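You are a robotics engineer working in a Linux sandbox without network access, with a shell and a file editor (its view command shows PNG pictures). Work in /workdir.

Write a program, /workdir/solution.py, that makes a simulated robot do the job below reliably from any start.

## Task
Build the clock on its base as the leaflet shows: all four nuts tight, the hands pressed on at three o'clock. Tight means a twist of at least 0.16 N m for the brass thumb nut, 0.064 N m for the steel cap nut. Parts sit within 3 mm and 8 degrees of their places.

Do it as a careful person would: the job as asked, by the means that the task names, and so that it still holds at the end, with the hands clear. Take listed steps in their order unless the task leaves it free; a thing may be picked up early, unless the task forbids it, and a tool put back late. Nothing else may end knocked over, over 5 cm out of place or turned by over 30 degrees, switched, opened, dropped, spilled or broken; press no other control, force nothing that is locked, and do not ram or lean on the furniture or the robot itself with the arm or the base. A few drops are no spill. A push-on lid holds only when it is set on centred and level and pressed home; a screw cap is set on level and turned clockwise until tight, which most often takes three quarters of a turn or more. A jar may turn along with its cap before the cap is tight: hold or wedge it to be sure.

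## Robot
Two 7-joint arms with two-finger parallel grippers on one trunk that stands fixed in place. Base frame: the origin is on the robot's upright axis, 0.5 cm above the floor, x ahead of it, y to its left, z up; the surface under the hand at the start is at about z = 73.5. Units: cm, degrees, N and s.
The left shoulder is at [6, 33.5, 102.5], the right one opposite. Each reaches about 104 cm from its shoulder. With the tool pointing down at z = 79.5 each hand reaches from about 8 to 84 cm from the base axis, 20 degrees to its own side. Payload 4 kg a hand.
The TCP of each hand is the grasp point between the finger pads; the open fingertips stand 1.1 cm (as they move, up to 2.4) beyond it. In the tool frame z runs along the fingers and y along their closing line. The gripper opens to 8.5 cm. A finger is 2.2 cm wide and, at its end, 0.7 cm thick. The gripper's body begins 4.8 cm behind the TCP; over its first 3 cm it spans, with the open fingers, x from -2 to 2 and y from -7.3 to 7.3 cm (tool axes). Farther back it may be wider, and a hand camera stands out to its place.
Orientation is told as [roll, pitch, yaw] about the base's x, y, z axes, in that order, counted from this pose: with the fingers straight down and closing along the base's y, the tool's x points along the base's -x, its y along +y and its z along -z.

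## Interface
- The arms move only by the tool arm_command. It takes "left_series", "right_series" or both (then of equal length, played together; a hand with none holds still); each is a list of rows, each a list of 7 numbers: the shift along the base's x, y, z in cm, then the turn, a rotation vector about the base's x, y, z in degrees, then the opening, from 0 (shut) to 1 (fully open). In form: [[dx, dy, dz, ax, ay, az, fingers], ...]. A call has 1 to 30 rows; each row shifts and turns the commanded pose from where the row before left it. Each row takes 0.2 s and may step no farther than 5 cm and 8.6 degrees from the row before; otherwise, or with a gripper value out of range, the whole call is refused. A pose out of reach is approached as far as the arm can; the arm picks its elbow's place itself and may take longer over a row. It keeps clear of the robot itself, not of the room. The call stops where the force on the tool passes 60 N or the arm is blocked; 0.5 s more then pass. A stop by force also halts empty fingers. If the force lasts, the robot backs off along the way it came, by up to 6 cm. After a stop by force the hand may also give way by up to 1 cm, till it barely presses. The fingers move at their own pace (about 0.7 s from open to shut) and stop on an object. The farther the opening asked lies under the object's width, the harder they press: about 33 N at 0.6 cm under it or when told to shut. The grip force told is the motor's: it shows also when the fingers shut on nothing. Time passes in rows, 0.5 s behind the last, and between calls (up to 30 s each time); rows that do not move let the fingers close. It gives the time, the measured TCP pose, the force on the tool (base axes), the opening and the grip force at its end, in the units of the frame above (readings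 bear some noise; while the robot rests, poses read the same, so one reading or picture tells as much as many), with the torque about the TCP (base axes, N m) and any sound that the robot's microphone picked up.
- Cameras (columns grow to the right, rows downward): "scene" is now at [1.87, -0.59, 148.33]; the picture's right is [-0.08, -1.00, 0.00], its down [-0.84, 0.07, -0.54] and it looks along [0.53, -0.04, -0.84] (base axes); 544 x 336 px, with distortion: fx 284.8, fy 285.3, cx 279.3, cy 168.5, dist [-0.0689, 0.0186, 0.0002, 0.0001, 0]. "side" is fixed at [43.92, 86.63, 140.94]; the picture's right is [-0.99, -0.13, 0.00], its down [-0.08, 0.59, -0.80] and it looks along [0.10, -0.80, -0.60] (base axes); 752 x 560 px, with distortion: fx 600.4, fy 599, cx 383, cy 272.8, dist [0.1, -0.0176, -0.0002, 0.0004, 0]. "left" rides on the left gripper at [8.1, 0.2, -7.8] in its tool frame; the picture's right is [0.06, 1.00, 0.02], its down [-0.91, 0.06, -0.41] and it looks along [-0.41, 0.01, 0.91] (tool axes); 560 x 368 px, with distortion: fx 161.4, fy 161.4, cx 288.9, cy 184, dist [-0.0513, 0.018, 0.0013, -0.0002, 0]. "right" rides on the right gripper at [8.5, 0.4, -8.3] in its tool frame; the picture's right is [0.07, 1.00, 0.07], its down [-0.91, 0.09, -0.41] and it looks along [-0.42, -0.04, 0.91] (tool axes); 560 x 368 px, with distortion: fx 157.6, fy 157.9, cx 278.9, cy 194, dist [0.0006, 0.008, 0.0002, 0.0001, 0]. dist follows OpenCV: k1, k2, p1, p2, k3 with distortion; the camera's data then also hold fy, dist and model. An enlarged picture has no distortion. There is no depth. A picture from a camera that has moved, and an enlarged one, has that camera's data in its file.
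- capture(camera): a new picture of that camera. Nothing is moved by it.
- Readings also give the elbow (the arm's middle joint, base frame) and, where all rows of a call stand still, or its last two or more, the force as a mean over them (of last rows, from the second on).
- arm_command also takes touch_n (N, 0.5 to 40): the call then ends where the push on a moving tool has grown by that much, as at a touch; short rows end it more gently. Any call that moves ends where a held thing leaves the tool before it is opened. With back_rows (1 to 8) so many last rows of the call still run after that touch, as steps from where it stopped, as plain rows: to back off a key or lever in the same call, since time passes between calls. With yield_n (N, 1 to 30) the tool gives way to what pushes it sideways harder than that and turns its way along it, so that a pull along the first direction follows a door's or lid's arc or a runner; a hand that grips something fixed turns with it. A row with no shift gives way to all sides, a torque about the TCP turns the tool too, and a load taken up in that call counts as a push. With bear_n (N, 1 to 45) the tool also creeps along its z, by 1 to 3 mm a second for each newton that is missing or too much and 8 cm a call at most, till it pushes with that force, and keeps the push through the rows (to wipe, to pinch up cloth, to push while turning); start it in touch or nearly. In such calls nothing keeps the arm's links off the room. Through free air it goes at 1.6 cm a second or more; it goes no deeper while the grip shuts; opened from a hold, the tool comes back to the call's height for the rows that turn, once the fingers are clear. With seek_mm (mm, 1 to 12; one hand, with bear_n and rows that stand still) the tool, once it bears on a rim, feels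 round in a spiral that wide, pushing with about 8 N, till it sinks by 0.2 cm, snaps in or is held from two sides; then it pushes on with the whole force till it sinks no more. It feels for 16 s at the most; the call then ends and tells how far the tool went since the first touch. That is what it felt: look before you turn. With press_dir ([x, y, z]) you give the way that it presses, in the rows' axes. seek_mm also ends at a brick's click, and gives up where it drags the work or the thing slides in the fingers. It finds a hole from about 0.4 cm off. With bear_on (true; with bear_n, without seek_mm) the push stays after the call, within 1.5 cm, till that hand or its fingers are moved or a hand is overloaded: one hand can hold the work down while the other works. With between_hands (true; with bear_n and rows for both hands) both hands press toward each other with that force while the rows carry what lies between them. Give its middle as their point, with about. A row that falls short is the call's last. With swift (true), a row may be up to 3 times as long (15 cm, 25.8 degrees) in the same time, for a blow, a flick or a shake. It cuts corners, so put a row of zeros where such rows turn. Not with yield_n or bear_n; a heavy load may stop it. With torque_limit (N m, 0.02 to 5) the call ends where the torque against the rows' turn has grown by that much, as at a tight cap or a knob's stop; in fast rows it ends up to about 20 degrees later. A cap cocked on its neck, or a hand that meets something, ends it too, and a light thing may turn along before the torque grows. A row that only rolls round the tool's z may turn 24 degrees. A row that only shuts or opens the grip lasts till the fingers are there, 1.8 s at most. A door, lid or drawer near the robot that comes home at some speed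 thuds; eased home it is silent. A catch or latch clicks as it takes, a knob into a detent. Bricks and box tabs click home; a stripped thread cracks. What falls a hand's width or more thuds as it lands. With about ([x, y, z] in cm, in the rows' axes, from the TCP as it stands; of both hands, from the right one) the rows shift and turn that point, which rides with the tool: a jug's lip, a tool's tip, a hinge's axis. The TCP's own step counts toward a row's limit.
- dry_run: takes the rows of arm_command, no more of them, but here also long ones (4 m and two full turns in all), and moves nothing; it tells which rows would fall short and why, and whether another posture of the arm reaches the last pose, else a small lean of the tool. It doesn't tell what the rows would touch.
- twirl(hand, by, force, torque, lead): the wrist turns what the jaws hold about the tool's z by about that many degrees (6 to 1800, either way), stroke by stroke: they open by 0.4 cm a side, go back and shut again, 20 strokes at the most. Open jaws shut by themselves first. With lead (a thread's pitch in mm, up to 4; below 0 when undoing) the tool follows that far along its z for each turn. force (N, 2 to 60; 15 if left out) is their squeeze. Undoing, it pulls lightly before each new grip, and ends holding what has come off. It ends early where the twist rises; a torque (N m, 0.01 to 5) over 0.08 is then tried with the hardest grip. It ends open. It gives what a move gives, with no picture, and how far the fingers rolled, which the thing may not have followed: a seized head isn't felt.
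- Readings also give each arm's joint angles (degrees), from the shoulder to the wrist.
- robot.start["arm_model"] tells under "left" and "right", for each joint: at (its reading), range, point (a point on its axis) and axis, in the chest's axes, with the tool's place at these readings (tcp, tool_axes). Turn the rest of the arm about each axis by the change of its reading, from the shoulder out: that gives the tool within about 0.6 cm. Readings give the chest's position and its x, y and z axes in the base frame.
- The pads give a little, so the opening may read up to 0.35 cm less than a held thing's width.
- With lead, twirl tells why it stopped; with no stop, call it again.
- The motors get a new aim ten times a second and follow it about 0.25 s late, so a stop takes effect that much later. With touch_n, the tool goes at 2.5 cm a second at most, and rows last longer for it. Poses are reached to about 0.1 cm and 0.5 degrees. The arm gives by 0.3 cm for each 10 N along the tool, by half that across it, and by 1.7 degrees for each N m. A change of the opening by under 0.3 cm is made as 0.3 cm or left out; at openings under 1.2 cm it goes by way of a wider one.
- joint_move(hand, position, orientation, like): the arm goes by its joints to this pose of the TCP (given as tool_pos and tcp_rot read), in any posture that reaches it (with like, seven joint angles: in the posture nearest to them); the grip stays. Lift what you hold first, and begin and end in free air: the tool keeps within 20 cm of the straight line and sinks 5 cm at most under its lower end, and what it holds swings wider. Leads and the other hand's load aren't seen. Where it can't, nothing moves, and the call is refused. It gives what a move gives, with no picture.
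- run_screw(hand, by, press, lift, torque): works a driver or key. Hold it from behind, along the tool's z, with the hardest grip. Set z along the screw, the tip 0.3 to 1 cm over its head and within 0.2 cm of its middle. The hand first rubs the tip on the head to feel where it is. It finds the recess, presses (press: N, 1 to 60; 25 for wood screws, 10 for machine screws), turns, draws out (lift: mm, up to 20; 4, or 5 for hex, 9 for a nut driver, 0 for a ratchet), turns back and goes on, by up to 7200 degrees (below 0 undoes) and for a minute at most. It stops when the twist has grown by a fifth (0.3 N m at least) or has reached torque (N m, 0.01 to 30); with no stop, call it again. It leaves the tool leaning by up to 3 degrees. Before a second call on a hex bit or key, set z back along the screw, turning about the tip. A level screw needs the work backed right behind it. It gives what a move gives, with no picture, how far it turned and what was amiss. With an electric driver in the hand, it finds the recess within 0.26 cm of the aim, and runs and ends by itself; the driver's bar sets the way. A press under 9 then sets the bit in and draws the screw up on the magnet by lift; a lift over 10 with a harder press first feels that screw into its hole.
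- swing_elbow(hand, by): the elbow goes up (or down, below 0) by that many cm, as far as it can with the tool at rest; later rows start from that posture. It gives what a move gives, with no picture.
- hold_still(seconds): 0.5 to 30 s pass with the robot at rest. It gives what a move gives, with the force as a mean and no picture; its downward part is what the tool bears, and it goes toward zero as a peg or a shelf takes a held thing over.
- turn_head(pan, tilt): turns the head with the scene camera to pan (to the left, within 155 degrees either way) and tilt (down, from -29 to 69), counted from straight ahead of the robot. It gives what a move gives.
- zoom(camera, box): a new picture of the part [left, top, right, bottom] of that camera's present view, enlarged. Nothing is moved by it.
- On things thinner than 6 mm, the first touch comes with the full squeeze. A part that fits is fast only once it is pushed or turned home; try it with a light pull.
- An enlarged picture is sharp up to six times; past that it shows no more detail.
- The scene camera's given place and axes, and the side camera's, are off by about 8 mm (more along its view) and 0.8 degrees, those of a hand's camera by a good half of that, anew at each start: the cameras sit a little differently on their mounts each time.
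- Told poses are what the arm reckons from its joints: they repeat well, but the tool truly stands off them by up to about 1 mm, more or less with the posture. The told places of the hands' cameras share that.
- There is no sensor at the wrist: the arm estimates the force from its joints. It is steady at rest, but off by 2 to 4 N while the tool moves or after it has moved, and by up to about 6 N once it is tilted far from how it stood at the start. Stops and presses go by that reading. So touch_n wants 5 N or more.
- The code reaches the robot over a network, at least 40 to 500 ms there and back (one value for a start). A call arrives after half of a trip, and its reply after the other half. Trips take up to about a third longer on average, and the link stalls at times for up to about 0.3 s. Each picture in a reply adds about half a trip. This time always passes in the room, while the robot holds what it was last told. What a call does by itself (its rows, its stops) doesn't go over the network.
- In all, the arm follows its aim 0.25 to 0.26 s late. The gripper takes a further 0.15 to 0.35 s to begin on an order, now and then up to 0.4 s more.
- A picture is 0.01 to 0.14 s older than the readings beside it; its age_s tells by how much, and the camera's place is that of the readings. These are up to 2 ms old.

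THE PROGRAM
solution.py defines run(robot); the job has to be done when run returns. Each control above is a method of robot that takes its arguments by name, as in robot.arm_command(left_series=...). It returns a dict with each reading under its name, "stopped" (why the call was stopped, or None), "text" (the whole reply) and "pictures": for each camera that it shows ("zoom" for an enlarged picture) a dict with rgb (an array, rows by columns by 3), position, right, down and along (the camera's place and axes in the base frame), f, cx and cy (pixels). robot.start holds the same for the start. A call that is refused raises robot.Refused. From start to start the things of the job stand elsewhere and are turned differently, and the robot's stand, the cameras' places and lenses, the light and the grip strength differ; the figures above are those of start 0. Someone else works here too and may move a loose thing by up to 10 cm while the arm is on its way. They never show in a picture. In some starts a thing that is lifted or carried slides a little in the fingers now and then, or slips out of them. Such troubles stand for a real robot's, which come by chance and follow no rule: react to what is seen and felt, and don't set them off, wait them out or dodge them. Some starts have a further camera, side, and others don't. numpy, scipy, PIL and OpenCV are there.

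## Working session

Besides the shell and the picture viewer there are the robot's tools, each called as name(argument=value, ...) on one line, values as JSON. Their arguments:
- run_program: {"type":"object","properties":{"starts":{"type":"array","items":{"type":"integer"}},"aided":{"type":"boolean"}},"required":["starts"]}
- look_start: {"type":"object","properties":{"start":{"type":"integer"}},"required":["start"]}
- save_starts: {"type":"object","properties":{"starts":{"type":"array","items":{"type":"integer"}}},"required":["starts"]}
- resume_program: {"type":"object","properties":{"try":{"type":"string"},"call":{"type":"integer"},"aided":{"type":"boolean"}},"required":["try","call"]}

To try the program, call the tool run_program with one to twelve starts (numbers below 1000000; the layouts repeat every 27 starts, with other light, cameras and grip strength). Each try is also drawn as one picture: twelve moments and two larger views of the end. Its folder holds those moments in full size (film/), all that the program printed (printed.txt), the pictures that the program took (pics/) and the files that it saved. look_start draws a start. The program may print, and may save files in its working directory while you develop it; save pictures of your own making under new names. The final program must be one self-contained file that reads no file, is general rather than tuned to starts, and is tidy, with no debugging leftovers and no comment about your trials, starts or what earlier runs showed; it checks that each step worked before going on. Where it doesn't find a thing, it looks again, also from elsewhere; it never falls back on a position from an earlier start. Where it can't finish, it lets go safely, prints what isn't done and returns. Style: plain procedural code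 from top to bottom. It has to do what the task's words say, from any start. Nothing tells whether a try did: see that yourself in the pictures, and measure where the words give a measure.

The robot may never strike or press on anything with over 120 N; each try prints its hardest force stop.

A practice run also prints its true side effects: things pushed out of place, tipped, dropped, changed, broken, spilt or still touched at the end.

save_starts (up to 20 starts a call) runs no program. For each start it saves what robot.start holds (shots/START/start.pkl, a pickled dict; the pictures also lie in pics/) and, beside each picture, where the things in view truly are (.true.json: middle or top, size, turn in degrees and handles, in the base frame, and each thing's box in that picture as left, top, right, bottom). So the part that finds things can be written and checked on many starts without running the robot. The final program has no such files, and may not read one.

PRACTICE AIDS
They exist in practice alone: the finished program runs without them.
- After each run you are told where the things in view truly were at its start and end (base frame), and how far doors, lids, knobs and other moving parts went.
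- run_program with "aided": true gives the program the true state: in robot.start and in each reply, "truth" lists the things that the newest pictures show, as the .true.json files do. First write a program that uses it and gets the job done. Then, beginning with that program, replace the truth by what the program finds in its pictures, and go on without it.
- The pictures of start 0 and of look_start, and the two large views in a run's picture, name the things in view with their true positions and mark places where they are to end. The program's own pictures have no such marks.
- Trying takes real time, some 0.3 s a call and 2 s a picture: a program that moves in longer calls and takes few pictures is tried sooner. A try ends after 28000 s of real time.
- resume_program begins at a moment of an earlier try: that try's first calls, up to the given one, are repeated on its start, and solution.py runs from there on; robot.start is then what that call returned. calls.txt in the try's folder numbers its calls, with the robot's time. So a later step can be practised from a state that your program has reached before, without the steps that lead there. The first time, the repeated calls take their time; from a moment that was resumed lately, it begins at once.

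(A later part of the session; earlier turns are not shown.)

```bash
cd /workdir && wc -l src/*.py && cat dev/mk.sh dev/n.sh dev/wrap.py dev/ed.py
```

```text
   23 src/00_head.py
   78 src/05_geometry.py
  176 src/07_kit.py
  108 src/10_motion.py
  104 src/15_room.py
  306 src/20_vision.py
  126 src/30_base.py
  159 src/40_survey.py
  153 src/45_planning.py
  238 src/50_handling.py
   77 src/60_nuts.py
   83 src/90_run.py
 1631 total
#!/bin/bash
# mk.sh            -> dev solution;  mk.sh RUN STEP [extra.py] -> resume version (prints the call number)
cd /workdir
if [ -z "$1" ]; then cat src/*.py dev/wrap.py > solution.py; else
python3 - "$1" "$2" "$3" <<'P'
import sys; sys.path.insert(0,'/workdir/dev')
from lg import *
import zlib,base64
K=[k for k in pickle.load(open(folder(sys.argv[1])+'/kept.pkl','rb')) if k[1]=='state' and len(pickle.loads(k[2])['fitted'])==int(sys.argv[2].split(':')[0])]
n,_,blob=K[int((sys.argv[2]+':0').split(':')[1])]
s=''.join(open(f).read() for f in sorted(glob.glob('src/*.py')))+(open(sys.argv[3]).read() if sys.argv[3] else '')
s+=f'''
def run(robot):
    import pickle,zlib,base64
    job=SimpleNamespace(**pickle.loads(zlib.decompress(base64.b64decode({base64.b64encode(zlib.compress(blob))!r}))),robot=robot)
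    build(job)
'''+open('dev/wrap.py').read()
open('solution.py','w').write(s); print('resume',os.path.basename(folder(sys.argv[1])),'call',n)
P
fi
python3 -c "import solution"
#!/bin/bash
# n.sh RUN START [grep pattern] [from call] [to call]
awk -v a=${4:-0} -v b=${5:-99999} '/^#/{n=substr($1,2)+0} n>=a&&n<=b' /workdir/runs/$(printf %03d $1)_start$2/notes.txt | grep -E "${3:-.}" | sed -e 's/  */ /g; s/\([^0-9]\)0\./\1./g; s/ t[0-9]* / /' | cut -c1-${W:-140}


# ======== dev wrapper
import pickle as _pk, traceback as _tb, time as _tm
np.set_printoptions(precision=2, suppress=True, linewidth=200)
_KIND = {'spring barrel':'barrel','centre wheel':'centre wheel','copper third wheel':'third wheel','steel escape wheel':'escape wheel','black anchor':'anchor','clock bell':'bell','small hour wheel':'hour wheel','brass thumb nut':'thumb nut','short hour hand':'hour hand','long minute hand':'minute hand','steel cap nut':'cap nut','brass bridge':'bridge','dial ring':'dial','clock base':'base'}
_NOTES = []; _KEPT = []
def note(*a, keep=None):
    _NOTES.append('#%d t%.0f ' % (LOGGED.n, LOGGED.t) + ' '.join(str(round(float(x), 2) if isinstance(x, (float, np.floating)) else x) for x in a))
    if keep is not None: _KEPT.append((LOGGED.n, a[0], keep))
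def _tpose(t):
    k = _KIND[t['name']]; yaw = t['yaw'] + {'anchor': 180, 'minute hand': 90}.get(k, 0); off = {'anchor': .43, 'hour hand': 2.13, 'minute hand': 3.2}.get(k, 0)
    return np.r_[t['centre'][:2], t['foot_top_z'][0]] - about_z(yaw)[:, 0] * off, yaw, t['tilt']
def off_truth(job, kind, pose):
    T = [_tpose(t) for t in LOGGED.truth if _KIND.get(t['name']) == kind]
    if not T: return '-'
    p, yaw, tilt = min(T, key=lambda t: norm(t[0] - pose[0]))
    return 'off %s %s tilt %s' % (pose[0] - p, round(wrap(bearing(pose[1][:, 0]) - yaw), 1) if len(like_poses(kind, pose)) < 3 else '', tilt)
def snapshot(job):
    d = {k: v for k, v in vars(job).items() if k not in ('robot', 'reading', 'lenses')}
    d['reading'] = {k: v for k, v in job.reading.items() if k not in ('pictures', 'truth')}
    d['lenses'] = {c: SimpleNamespace(**{k: x for k, x in vars(v).items() if k not in ('rgb', 'clear', 'gx', 'gy', 'layers')}) for c, v in job.lenses.items()}
    return _pk.dumps(d)
class _Logged:
    def __init__(s, robot):
        s.r = robot; s.start = robot.start; s.Refused = robot.Refused; s.log = []; s.n = 0; s.t = 0; s.truth = []; s.add('start', {}, robot.start)
    def add(s, name, k, r):
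        d = dict(r); d['pictures'] = {c: {a: b for a, b in p.items() if a != 'rgb'} for c, p in r.get('pictures', {}).items()}
        s.log.append((name, k, d)); s.t = r.get('time', s.t)
        if d['pictures']: s.truth = r.get('truth') or []
    def __getattr__(s, name):
        def f(**k):
            try: r = getattr(s.r, name)(**k)
            except s.Refused as e:
                note('REFUSED', name, e); raise
            s.n += 1; s.add(name, k, r)
            if name not in ('capture', 'zoom'):
                ex = [l[:100] for l in r['text'].split('\n') if not l.startswith(('left_', 'right_', 'time', 'chest', 'head')) and 'joints allow' not in l and 'as was asked' not in l and 'amount asked' not in l]
                if ex: note('  >>', ex)
            return r
        return f
_run = run
def run(robot):
    global LOGGED
    LOGGED = w = _Logged(robot); t = _tm.time(); c = _tm.process_time()
    try: _run(w)
    except Exception: note(_tb.format_exc())
    note('calls', w.n, 'real', round(_tm.time() - t), 'cpu', round(_tm.process_time() - c))
    _pk.dump(w.log, open('log.pkl', 'wb')); _pk.dump(_KEPT, open('kept.pkl', 'wb')); open('notes.txt', 'w').write('\n'.join(_NOTES) + '\n')
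def sub(f,*pairs):
    f='/workdir/'+(f if '/' in f else __import__('glob').glob('src/'+f+'*',root_dir='/workdir')[0]); s=open(f).read()
    for a,b in zip(pairs[::2],pairs[1::2]):
        if isinstance(a,tuple):
            i=s.index(a[0]); j=s.index(a[1],i+1) if a[1] else len(s); s=s[:i]+b+s[j:]
        else:
            assert s.count(a)==1,(f,s.count(a),a); s=s.replace(a,b)
    open(f,'w').write(s)
```

```bash
cd /workdir && cat src/00_head.py src/05_geometry.py src/07_kit.py src/10_motion.py
```

```text
from collections import namedtuple
from functools import lru_cache
from itertools import product
from types import SimpleNamespace

import cv2
import numpy as np
from numpy.linalg import norm
from scipy.optimize import least_squares
from scipy.spatial import ConvexHull
from scipy.spatial.distance import cdist
from scipy.spatial.transform import Rotation

UP = np.array([0.0, 0.0, 1.0])
LEVEL = np.eye(3)
STILL = [0.0] * 6
TOOL_DOWN = np.diag([-1.0, 1.0, -1.0])
SIDE = {'left': 1, 'right': -1}
SHOULDER = {hand: np.array([6.0, 33.3 * side, 102.5]) for hand, side in SIDE.items()}
HEADS = ((0, 52), (30, 50), (-30, 50))
UPPER_ARM, FOREARM, WRIST, WIDEST = 42.07, 31.43, 30.95, 8.5


# ---------------------------------------------------------------- geometry

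def about_z(deg):
    c, s = np.cos(np.radians(deg)), np.sin(np.radians(deg))
    return np.array([[c, -s, 0], [s, c, 0], [0, 0, 1.0]])


def rodrigues(vector):
    return cv2.Rodrigues(np.asarray(vector, float))[0]


def wrap(deg):
    return (deg + 180) % 360 - 180


def bearing(vector):
    return np.degrees(np.arctan2(vector[1], vector[0]))


def lean_of(axes):
    return np.degrees(np.arccos(np.clip(axes[2, 2], -1, 1)))


def chain(first, second):
    """A pose is (position, axes as columns); this gives `second`, told in the frame `first`, in the outer frame."""
    return first[0] + first[1] @ second[0], first[1] @ second[1]


def inverse(pose):
    return -pose[1].T @ pose[0], pose[1].T


def shifted(pose, shift):
    return pose[0] + shift, pose[1]


def turned(pose, deg):
    return pose[0], about_z(deg) @ pose[1]


def upright(pose):
    return pose[0], about_z(bearing(pose[1][:, 0]))


def placed(pose, points):
    return np.asarray(points, float) @ pose[1].T + pose[0]


def circle(radius, z, count=24, middle=(0, 0)):
    """Points on a level circle, each followed by its tangent."""
    a = (np.arange(count) + 0.5) * 2 * np.pi / count
    return np.column_stack([middle[0] + radius * np.cos(a), middle[1] + radius * np.sin(a), np.full(count, z),
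                            -np.sin(a), np.cos(a), np.zeros(count)])


def line(a, b, count):
    a, b = np.array(a, float), np.array(b, float)
    along = (np.arange(count)[:, None] + 0.5) / count
    return np.hstack([a + (b - a) * along, np.tile((b - a) / norm(b - a), (count, 1))])


def mirrored(corners, z, step):
    """Points on a level polyline and on its mirror image across the x axis."""
    half = np.vstack([line((*a, z), (*b, z), max(1, round(norm(np.subtract(a, b)) / step)))
                      for a, b in zip(corners, corners[1:])])
    return np.vstack([half, half * [1, -1, 1, 1, -1, 1]])


def rectangle(x, y, z, step):
    return mirrored([(x, 0), (x, y), (-x, y), (-x, 0)], z, step)


def grid(middle, half_x, half_y, step):
    """Level points round a middle, as rows by columns by 3."""
    x, y = np.meshgrid(*[np.arange(-half, half + 1e-6, step) for half in (half_x, half_y)], indexing='ij')
    return np.stack([x, y, 0 * x], -1) + middle


# ---------------------------------------------------------------- the kit (cm)

COLOURS = ['brass', 'copper', 'steel', 'black', 'hole', 'pale', 'not_brass', 'not_black', 'not_pale']
BORE = 0.335


def shape(edges, drums=(), turns=(0,), **patches):
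    """What a thing looks like: sharp edges, cylinders along z (x, y, radius, bottom, top) and coloured points.

    `turns` are the directions to try when looking for it; the first colour is its main one."""
    return SimpleNamespace(edges=np.vstack(edges), drums=np.array(drums, float).reshape(-1, 5),
                           stances=[(np.zeros(3), about_z(turn)) for turn in turns],
                           patches=[(8 + COLOURS.index(name), np.vstack(points)[:, :3])
                                    for name, points in patches.items()])


def fallen_shape(kind, leans, step, edges, drums=(), axis=(0, 1, 0)):
    """A part's shape with its underside added, to be tried in all directions at each lean that it can rest at."""
    top = SHAPES[kind]
    form = shape([top.edges, *edges], [*top.drums, *drums], ())
    form.patches = top.patches[:1]
    for lean in leans:
        for turn in range(0, 360, step) if lean % 180 or len(top.stances) > 1 else [0]:
            axes = about_z(turn) @ rodrigues(np.radians(lean) * np.array(axis))
            form.stances.append((-UP * (form.edges[:, :3] @ axes[2]).min(), axes))
    return form


def fallen_wheel(kind, leans, level, inner):
    edges = [circle(BORE, 0, 32), circle(inner, level - 0.3, 64), circle(inner + 0.38, level - 0.3, 23)]
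    return fallen_shape(kind, leans, 12, edges, [(0, 0, 0.62, 0, level), (0, 0, inner + 0.38, level - 0.3, level)])


def fallen_hand(kind):
    return fallen_shape(kind, (0, 90, -90, 180), 4, [circle(BORE, 0), circle(0.75, 0, 32)], axis=(1, 0, 0))


def wheel_shape(height, level, inner, metal):
    edges = [circle(BORE, height, 32), circle(0.62, height - 0.06, 32), circle(0.78, level + 0.13, 16),
             circle(inner, level, 64), circle(inner + 0.38, level, 23)]
    return shape(edges, [(0, 0, 0.62, level + 0.13, height - 0.06)], **{metal: [circle(inner + 0.18, level)]},
                 hole=[circle(0.1, height, 4)])


def hand_shape(neck, wide, half_width, tip):
    blade = [(0.8, 0.22), (neck, 0.15), (wide, half_width), (tip, 0)]
    inside = [circle(0.55, 0.9, 8), line((0.8, 0, 0.1), (tip - 0.4, 0, 0.1), 16),
              circle(0.6 * half_width, 0.1, 6, (wide + 0.1, 0))]
    beside = [(1.8, 0.6), (neck, 0.55), (wide, half_width + 0.35), (tip + 0.6, 0.05)]
    return shape([circle(BORE, 0.9), circle(0.75, 0.85, 32), mirrored(blade, 0.15, 0.15)], [(0, 0, 0.75, 0, 0.85)],
                 range(0, 360, 4), black=inside, not_black=[mirrored(beside, 0.1, 0.3)])


def leaflet_border(inset):
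    """The A3 leaflet stands on its long edge and leans back along x."""
    border = rectangle(14.85 - inset, 21 - inset, 0, 1.5) + [14.85, 0, 0, 0, 0, 0]
    return (border.reshape(-1, 3) @ rodrigues([0, np.radians(62), 0])).reshape(-1, 6)


# Pins of the base: x, y, tip, shoulder, radius under the shoulder. x points to three o'clock, y to twelve.
PINS = {
    'centre': (0, 0, 12.55, 2.45, 0.45), 'barrel': (-4.45, 0, 5.3, 2.4, 0.45), 'third': (3.64, 0, 7.5, 4.4, 0.45),
    'escape': (6.9, 0, 7.5, 4.95, 0.45), 'anchor': (9.9, 0, 7.5, 5.85, 0.45), 'bell': (-10.5, 5.0, 8.2, 6.3, 0.58),
    'three': (11.8, 0, 9.5, 7.55, 0.58), 'nine': (-11.8, 0, 9.5, 7.55, 0.58),
    'one': (3.3, 5.7, 8.87, 7.9, 0.47), 'five': (3.3, -5.7, 8.87, 7.9, 0.47),
    'seven': (-3.3, -5.7, 8.87, 7.9, 0.47), 'eleven': (-3.3, 5.7, 8.87, 7.9, 0.47),
}
PLATE = 2.25
PITCH = 0.1
HANDS = ('hour hand', 'minute hand')
POINTERS = ('anchor', *HANDS)
THREAD = 0.6
TWIST = {'thumb nut': 0.19, 'cap nut': 0.1}
ANCHOR_ARM = [(-0.15, 0.66), (0.21, 2.34), (1.3, 2.32), (1.54, 1.86), (0.59, 1.9), (0.41, 0.52)]

# Each shape has its origin at the foot of its axis.
SHAPES = {
    'base': shape([rectangle(13.3, 7.55, PLATE, 0.6)],
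                  [(x, y, r, PLATE, shoulder) for x, y, _, shoulder, r in PINS.values() if shoulder > 3],
                  range(0, 180, 4), brass=[rectangle(12.6, 6.9, PLATE, 2), rectangle(8, 3, PLATE, 3)],
                  not_brass=[rectangle(14, 8.2, 2, 2)]),
    'leaflet': shape([leaflet_border(0)], (), range(-40, 41, 2), pale=[leaflet_border(0.4)],
                     not_pale=[leaflet_border(-1.5)]),
    'pin': shape([circle(0.19, 0), circle(0.295, -0.11)], [(0, 0, 0.295, -0.7, -0.11)]),
    'barrel': shape([circle(BORE, 2, 48), circle(2.27, 2), circle(2.39, 2), circle(2.63, 2, 32),
                     circle(2.71, 1.92, 32), circle(3.55, 0.35, 29), circle(3.85, 0.3, 29)],
                    [(0, 0, 2.71, 0.35, 1.92)], brass=[circle(1.2, 2), circle(2, 2)], hole=[circle(0.1, 2, 4)]),
    'centre wheel': wheel_shape(4.0, 2.6, 2.38, 'brass'),
    'third wheel': wheel_shape(2.6, 1.24, 1.97, 'copper'),
    'escape wheel': wheel_shape(2.4, 1.21, 1.29, 'steel'),
    'anchor': shape([circle(BORE, 1.5), circle(0.65, 1.45, 32), mirrored(ANCHOR_ARM, 0.3, 0.12)],
                    [(0, 0, 0.65, 0, 1.45)], range(0, 360, 6),
                    black=[circle(0.45, 1.4, 6), mirrored([(0, 0.6), (0.3, 2.1), (1.3, 2.1)], 0.2, 0.25)],
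                    not_black=[mirrored([(1.1, 0.9), (1.1, 1.4)], 0.2, 0.2),
                               mirrored([(-0.6, 1.2), (-0.2, 2.8), (1.6, 2.8)], 0.2, 0.4)]),
    'bell': shape([circle(0.35, 2.1, 48), circle(2.1, 1.55, 32), circle(2.4, 0.75, 32)], [(0, 0, 2.4, 0, 0.75)],
                  steel=[circle(0.7, 2.05, 8), circle(1.3, 1.8, 12)], hole=[circle(0.1, 2.1, 4)]),
    'bridge': shape([rectangle(13.1, 1.1, 0.5, 0.5)] + [circle(BORE, 0.5, 24, (x, 0)) for x in (-11.8, 0, 11.8)],
                    (), range(0, 180, 2), brass=[rectangle(12.7, 0.65, 0.5, 1.5)],
                    not_brass=[rectangle(13.9, 1.9, 0.3, 1.5)]),
    'thumb nut': shape([circle(BORE, 1.1), circle(1.1, 1.1, 48)], [(0, 0, 1.1, 0, 1.1)],
                       brass=[circle(0.75, 1.1, 12)], not_brass=[circle(1.55, 0.5)], hole=[circle(0.1, 1.1, 4)]),
    'hour wheel': shape([circle(BORE, 1.6, 32), circle(0.7, 1.6), circle(0.75, 1.55), circle(1.56, 0.3, 47)],
                        [(0, 0, 0.75, 0.3, 1.55)], brass=[circle(1.25, 0.3)], hole=[circle(0.1, 1.6, 4)]),
    'dial': shape([circle(7.82, 1.5, 96), circle(5.33, 1.5, 72)], pale=[circle(5.7, 1.5), circle(7.4, 1.5)],
                  not_pale=[circle(4.4, 1.5), circle(8.7, 1.5)]),
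    'hour hand': hand_shape(3.1, 3.7, 0.62, 5.05),
    'minute hand': hand_shape(4.5, 5.35, 0.38, 7.15),
    'cap nut': shape([circle(0.65, 1.4, 40), circle(0.9, 1.11, 32)], [(0, 0, 0.9, 0, 1.11)],
                     steel=[circle(0.1, 1.4, 4), circle(0.4, 1.4, 6)]),
}
FALLEN = {
    'barrel': fallen_shape('barrel', (0, 14, 180), 30, [circle(BORE, 0, 48), circle(3.55, 0, 59), circle(3.85, 0, 59)],
                           [(0, 0, 3.55, 0, 0.3)]),
    'centre wheel': fallen_wheel('centre wheel', (0, 25, 46, 148), 2.6, 2.38),
    'third wheel': fallen_wheel('third wheel', (0, 29, 143), 1.24, 1.97),
    'escape wheel': fallen_wheel('escape wheel', (0, 37, 135), 1.21, 1.29),
    'anchor': fallen_shape('anchor', (0, -90, 127, 180), 8, [circle(BORE, 0), mirrored(ANCHOR_ARM, 0, 0.12)]),
    'bell': fallen_shape('bell', (0, 20, 110, 180), 20, [circle(2.4, 0, 48), circle(2.15, 0, 48)],
                         [(0, 0, 2.1, 0.75, 1.55)]),
    'bridge': fallen_shape('bridge', (0, 4, 9), 2, []),
    'thumb nut': fallen_shape('thumb nut', (0, 90), 12, [circle(BORE, 0), circle(1.1, 0, 48)]),
    'hour wheel': fallen_shape('hour wheel', (0, 125, 180), 15, [circle(BORE, 0, 32), circle(1.56, 0, 47)],
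                               [(0, 0, 1.56, 0, 0.3)]),
    'dial': fallen_shape('dial', (0, 6, 12), 45, [circle(0.5, 0, 1)]),
    'hour hand': fallen_hand('hour hand'),
    'minute hand': fallen_hand('minute hand'),
    'cap nut': fallen_shape('cap nut', (0, 90, 180), 12, [circle(BORE, 0), circle(0.85, 0.03, 40)]
                            + [line((x, y, 0.1), (x, y, 1), 3) for x, y, *_ in circle(0.9, 0, 20)]),
}
SMALL_PARTS = ['barrel', 'centre wheel', 'third wheel', 'hour wheel', 'minute hand', 'hour hand', 'anchor',
               'thumb nut', 'escape wheel', 'bell', 'cap nut']

# A part's height, its width where it is gripped, and how far the fingers reach down from its top.
GRIPS = {
    'barrel': (2.0, 5.45, 1.3), 'centre wheel': (4.0, 1.25, 1.0), 'third wheel': (2.6, 1.25, 1.0),
    'escape wheel': (2.4, 1.25, 0.95), 'anchor': (1.5, 1.25, 1.0), 'bell': (2.1, 4.8, 1.9), 'bridge': (0.5, 2.2, 0.75),
    'thumb nut': (1.1, 2.2, 0.85), 'hour wheel': (1.6, 1.5, 1.05), 'dial': (1.5, 2.5, 0.9),
    'hour hand': (0.9, 1.45, 0.62), 'minute hand': (0.9, 1.45, 0.62), 'cap nut': (1.4, 1.8, 1.1),
}

# The point by which a fallen part is gripped in order to right it, and its width there.
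SIDE_GRIPS = {
    'barrel': ((0, 0, 0.17), 7.3), 'centre wheel': ((0, 0, 2.45), 5.65), 'third wheel': ((0, 0, 1.1), 4.85),
    'escape wheel': ((0, 0, 1.06), 3.45), 'anchor': ((0.7, 0, 0.15), 4.68), 'bell': ((0, 0, 0.5), 4.8),
    'thumb nut': ((0, 0, 0.55), 2.2), 'hour wheel': ((0, 0, 0.15), 3.25), 'hour hand': ((0, 0, 0.62), 1.45),
    'minute hand': ((0, 0, 0.62), 1.45), 'cap nut': ((0, 0, 0.6), 1.8),
}

# The leaflet's steps: the part, its pin and direction, the height of its foot when it is home and when it meets
# the pin, and how far it may slide home by itself.
Step = namedtuple('Step', 'kind pin direction home entry fall')
STEPS = [
    Step('barrel', 'barrel', 0, 2.35, 5.3, 2.1), Step('centre wheel', 'centre', 0, 2.43, 12.55, 2.1),
    Step('third wheel', 'third', 0, 4.43, 7.5, 2.1), Step('escape wheel', 'escape', 0, 4.95, 7.5, 1.4),
    Step('anchor', 'anchor', 180, 5.85, 7.5, 0.7), Step('bell', 'bell', 0, 4.4, 6.3, 1.4),
    Step('bridge', 'centre', 0, 7.57, 9.5, 0.7), Step('thumb nut', 'three', 0, 8.07, 9.5, 0),
    Step('thumb nut', 'nine', 0, 8.07, 9.5, 0), Step('thumb nut', 'bell', 0, 6.5, 8.2, 0),
    Step('hour wheel', 'centre', 0, 8.07, 12.55, 2.1), Step('dial', 'centre', 0, 7.9, 8.95, 0),
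    Step('hour hand', 'centre', 0, 9.75, 12.55, 0), Step('minute hand', 'centre', 90, 10.65, 12.55, 0),
    Step('cap nut', 'centre', 0, 11.55, 12.55, 0),
]


def form_of(kind, pose):
    return SHAPES[kind] if lean_of(pose[1]) < 15 else FALLEN[kind]


def middle_of(kind, pose):
    return placed(pose, FALLEN[kind].edges[:, :3].mean(0))


class GiveUp(Exception):
    """The job cannot go on."""


# ---------------------------------------------------------------- arms

def tool_axes(heading, tilt, roll=0.0):
    """Tool axes as columns: the camera's side faces `heading`, and the fingers lean that way by `tilt`."""
    lean = rodrigues([0, -np.radians(tilt), 0]) @ rodrigues([np.radians(roll), 0, 0])
    return about_z(heading) @ lean @ np.diag([1.0, -1, -1])


def azimuth(hand, p):
    return bearing(np.asarray(p)[:2] - SHOULDER[hand][:2])


def tool_angles(hand, p, axes):
    """Heading, tilt and roll, with the heading counted on the side that the wrist can turn through."""
    heading, pitch, roll = Rotation.from_matrix(axes @ np.diag([1.0, -1, -1])).as_euler('ZYX', degrees=True)
    ahead = azimuth(hand, p - WRIST * axes[:, 2])
    return np.array([ahead + wrap(heading - ahead), -pitch, roll])


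def posture(hand, p, axes):
    """Elbow-up joint angles for a tool pose, and the wrist's distance from the shoulder."""
    z = axes[:, 2]
    wrist = p - WRIST * z - SHOULDER[hand]
    span = norm(wrist)
    d = np.clip(span, UPPER_ARM - FOREARM + 0.1, UPPER_ARM + FOREARM - 0.01)
    turn = np.arctan2(wrist[1], wrist[0])
    rise = np.arcsin(wrist[2] / span) + np.arccos((UPPER_ARM ** 2 + d * d - FOREARM ** 2) / (2 * UPPER_ARM * d))
    bend = np.arccos((d * d - UPPER_ARM ** 2 - FOREARM ** 2) / (2 * UPPER_ARM * FOREARM))
    plane = about_z(np.degrees(turn)) @ rodrigues([0, np.pi / 2 - rise + bend, 0])
    m = plane.T @ axes @ np.diag([-1.0, -1, 1])
    side = SIDE[hand]
    joints = [-side * turn, np.pi / 2 - rise, 0, bend, side * np.arctan2(m[1, 2], m[0, 2]),
              np.arccos(np.clip(m[2, 2], -1, 1)), side * np.arctan2(m[2, 1], -m[2, 0])]
    return np.degrees(joints), span


def strain(hand, p, axes):
    """How awkward a tool pose is for the arm; infinite where it is out of reach."""
    q, span = posture(hand, p, axes)
    if not 29 < span < 72.6 or not 14 < q[5] < 112 or abs(q[4]) > 125 or abs(q[6]) > 165 or abs(q[0]) > 120:
        return np.inf
    over = [(span - 69) / 4, (38 - span) / 8, (28 - q[5]) / 12, (abs(q[4]) - 80) / 40, (abs(q[6]) - 100) / 60]
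    return sum(max(0.0, x) ** 2 for x in over)


def tool(job, hand):
    turn = Rotation.from_euler('xyz', job.reading[hand + '_tcp_rot'], degrees=True).as_matrix()
    return np.array(job.reading[hand + '_tool_pos'], float), turn @ TOOL_DOWN


def send(job, hand, steps, **options):
    """Plays rows of shifts and turns at the present opening; tells why they stopped, if they did."""
    rows = [[float(x) for x in step] + [float(job.opening[hand] / WIDEST)] for step in steps]
    for first in range(0, len(rows), 30):
        job.reading = job.robot.arm_command(**{hand + '_series': rows[first:first + 30]}, **options)
        job.heard += ''.join(row for row in job.reading['text'].splitlines() if row.startswith('heard'))
        if job.reading['stopped'] or 'out of reach' in job.reading['text']:
            return job.reading['stopped'] or 'out of reach'
    return None


def grip(job, hand, opening):
    job.opening[hand] = min(opening, WIDEST)
    send(job, hand, [STILL])
    return job.reading[hand + '_opening']


def path(hand, start, goal, pace=4.5):
    """Tool poses, a row apart, that lead from one pose to another while the wrist goes straight over the table."""
    first, last = tool_angles(hand, *start), tool_angles(hand, *goal)

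    def at(part):
        axes = tool_axes(*(first + part * (last - first)))
        swing = WRIST * (axes - (1 - part) * start[1] - part * goal[1])[:, 2] * [1, 1, 0]
        return start[0] + part * (goal[0] - start[0]) + swing, axes

    length = 10 * norm(np.diff([at(part)[0] for part in np.linspace(0, 1, 11)], axis=0), axis=1).max()
    count = int(max(length / pace, norm(last - first) / 8)) + 1
    return [at(k / count) for k in range(1, count + 1)]


def rows_through(poses):
    return [[*(b[0] - a[0]), *Rotation.from_matrix(b[1] @ a[1].T).as_rotvec(degrees=True)]
            for a, b in zip(poses, poses[1:])]


def move(job, hand, *goals, pace=4.5, **options):
    poses = [tool(job, hand)]
    for goal in goals:
        poses += path(hand, poses[-1], goal, pace)
    return send(job, hand, rows_through(poses) + [STILL], **options)


def shift_by(job, hand, shift, pace=1.5, **options):
    count = int(norm(shift) / pace) + 1
    return send(job, hand, [[*(shift / count), 0, 0, 0]] * count + [STILL], **options)


def joint_move(job, hand, p, axes):
    turn = Rotation.from_matrix(axes @ TOOL_DOWN).as_euler('xyz', degrees=True)
    job.reading = job.robot.joint_move(hand=hand, position=p.tolist(), orientation=turn.tolist(),
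                                       like=posture(hand, p, axes)[0].tolist())


def park_pose(hand):
    return SHOULDER[hand] + about_z(72 * SIDE[hand]) @ [44, 0, 4], tool_axes(50 * SIDE[hand], 0)
```

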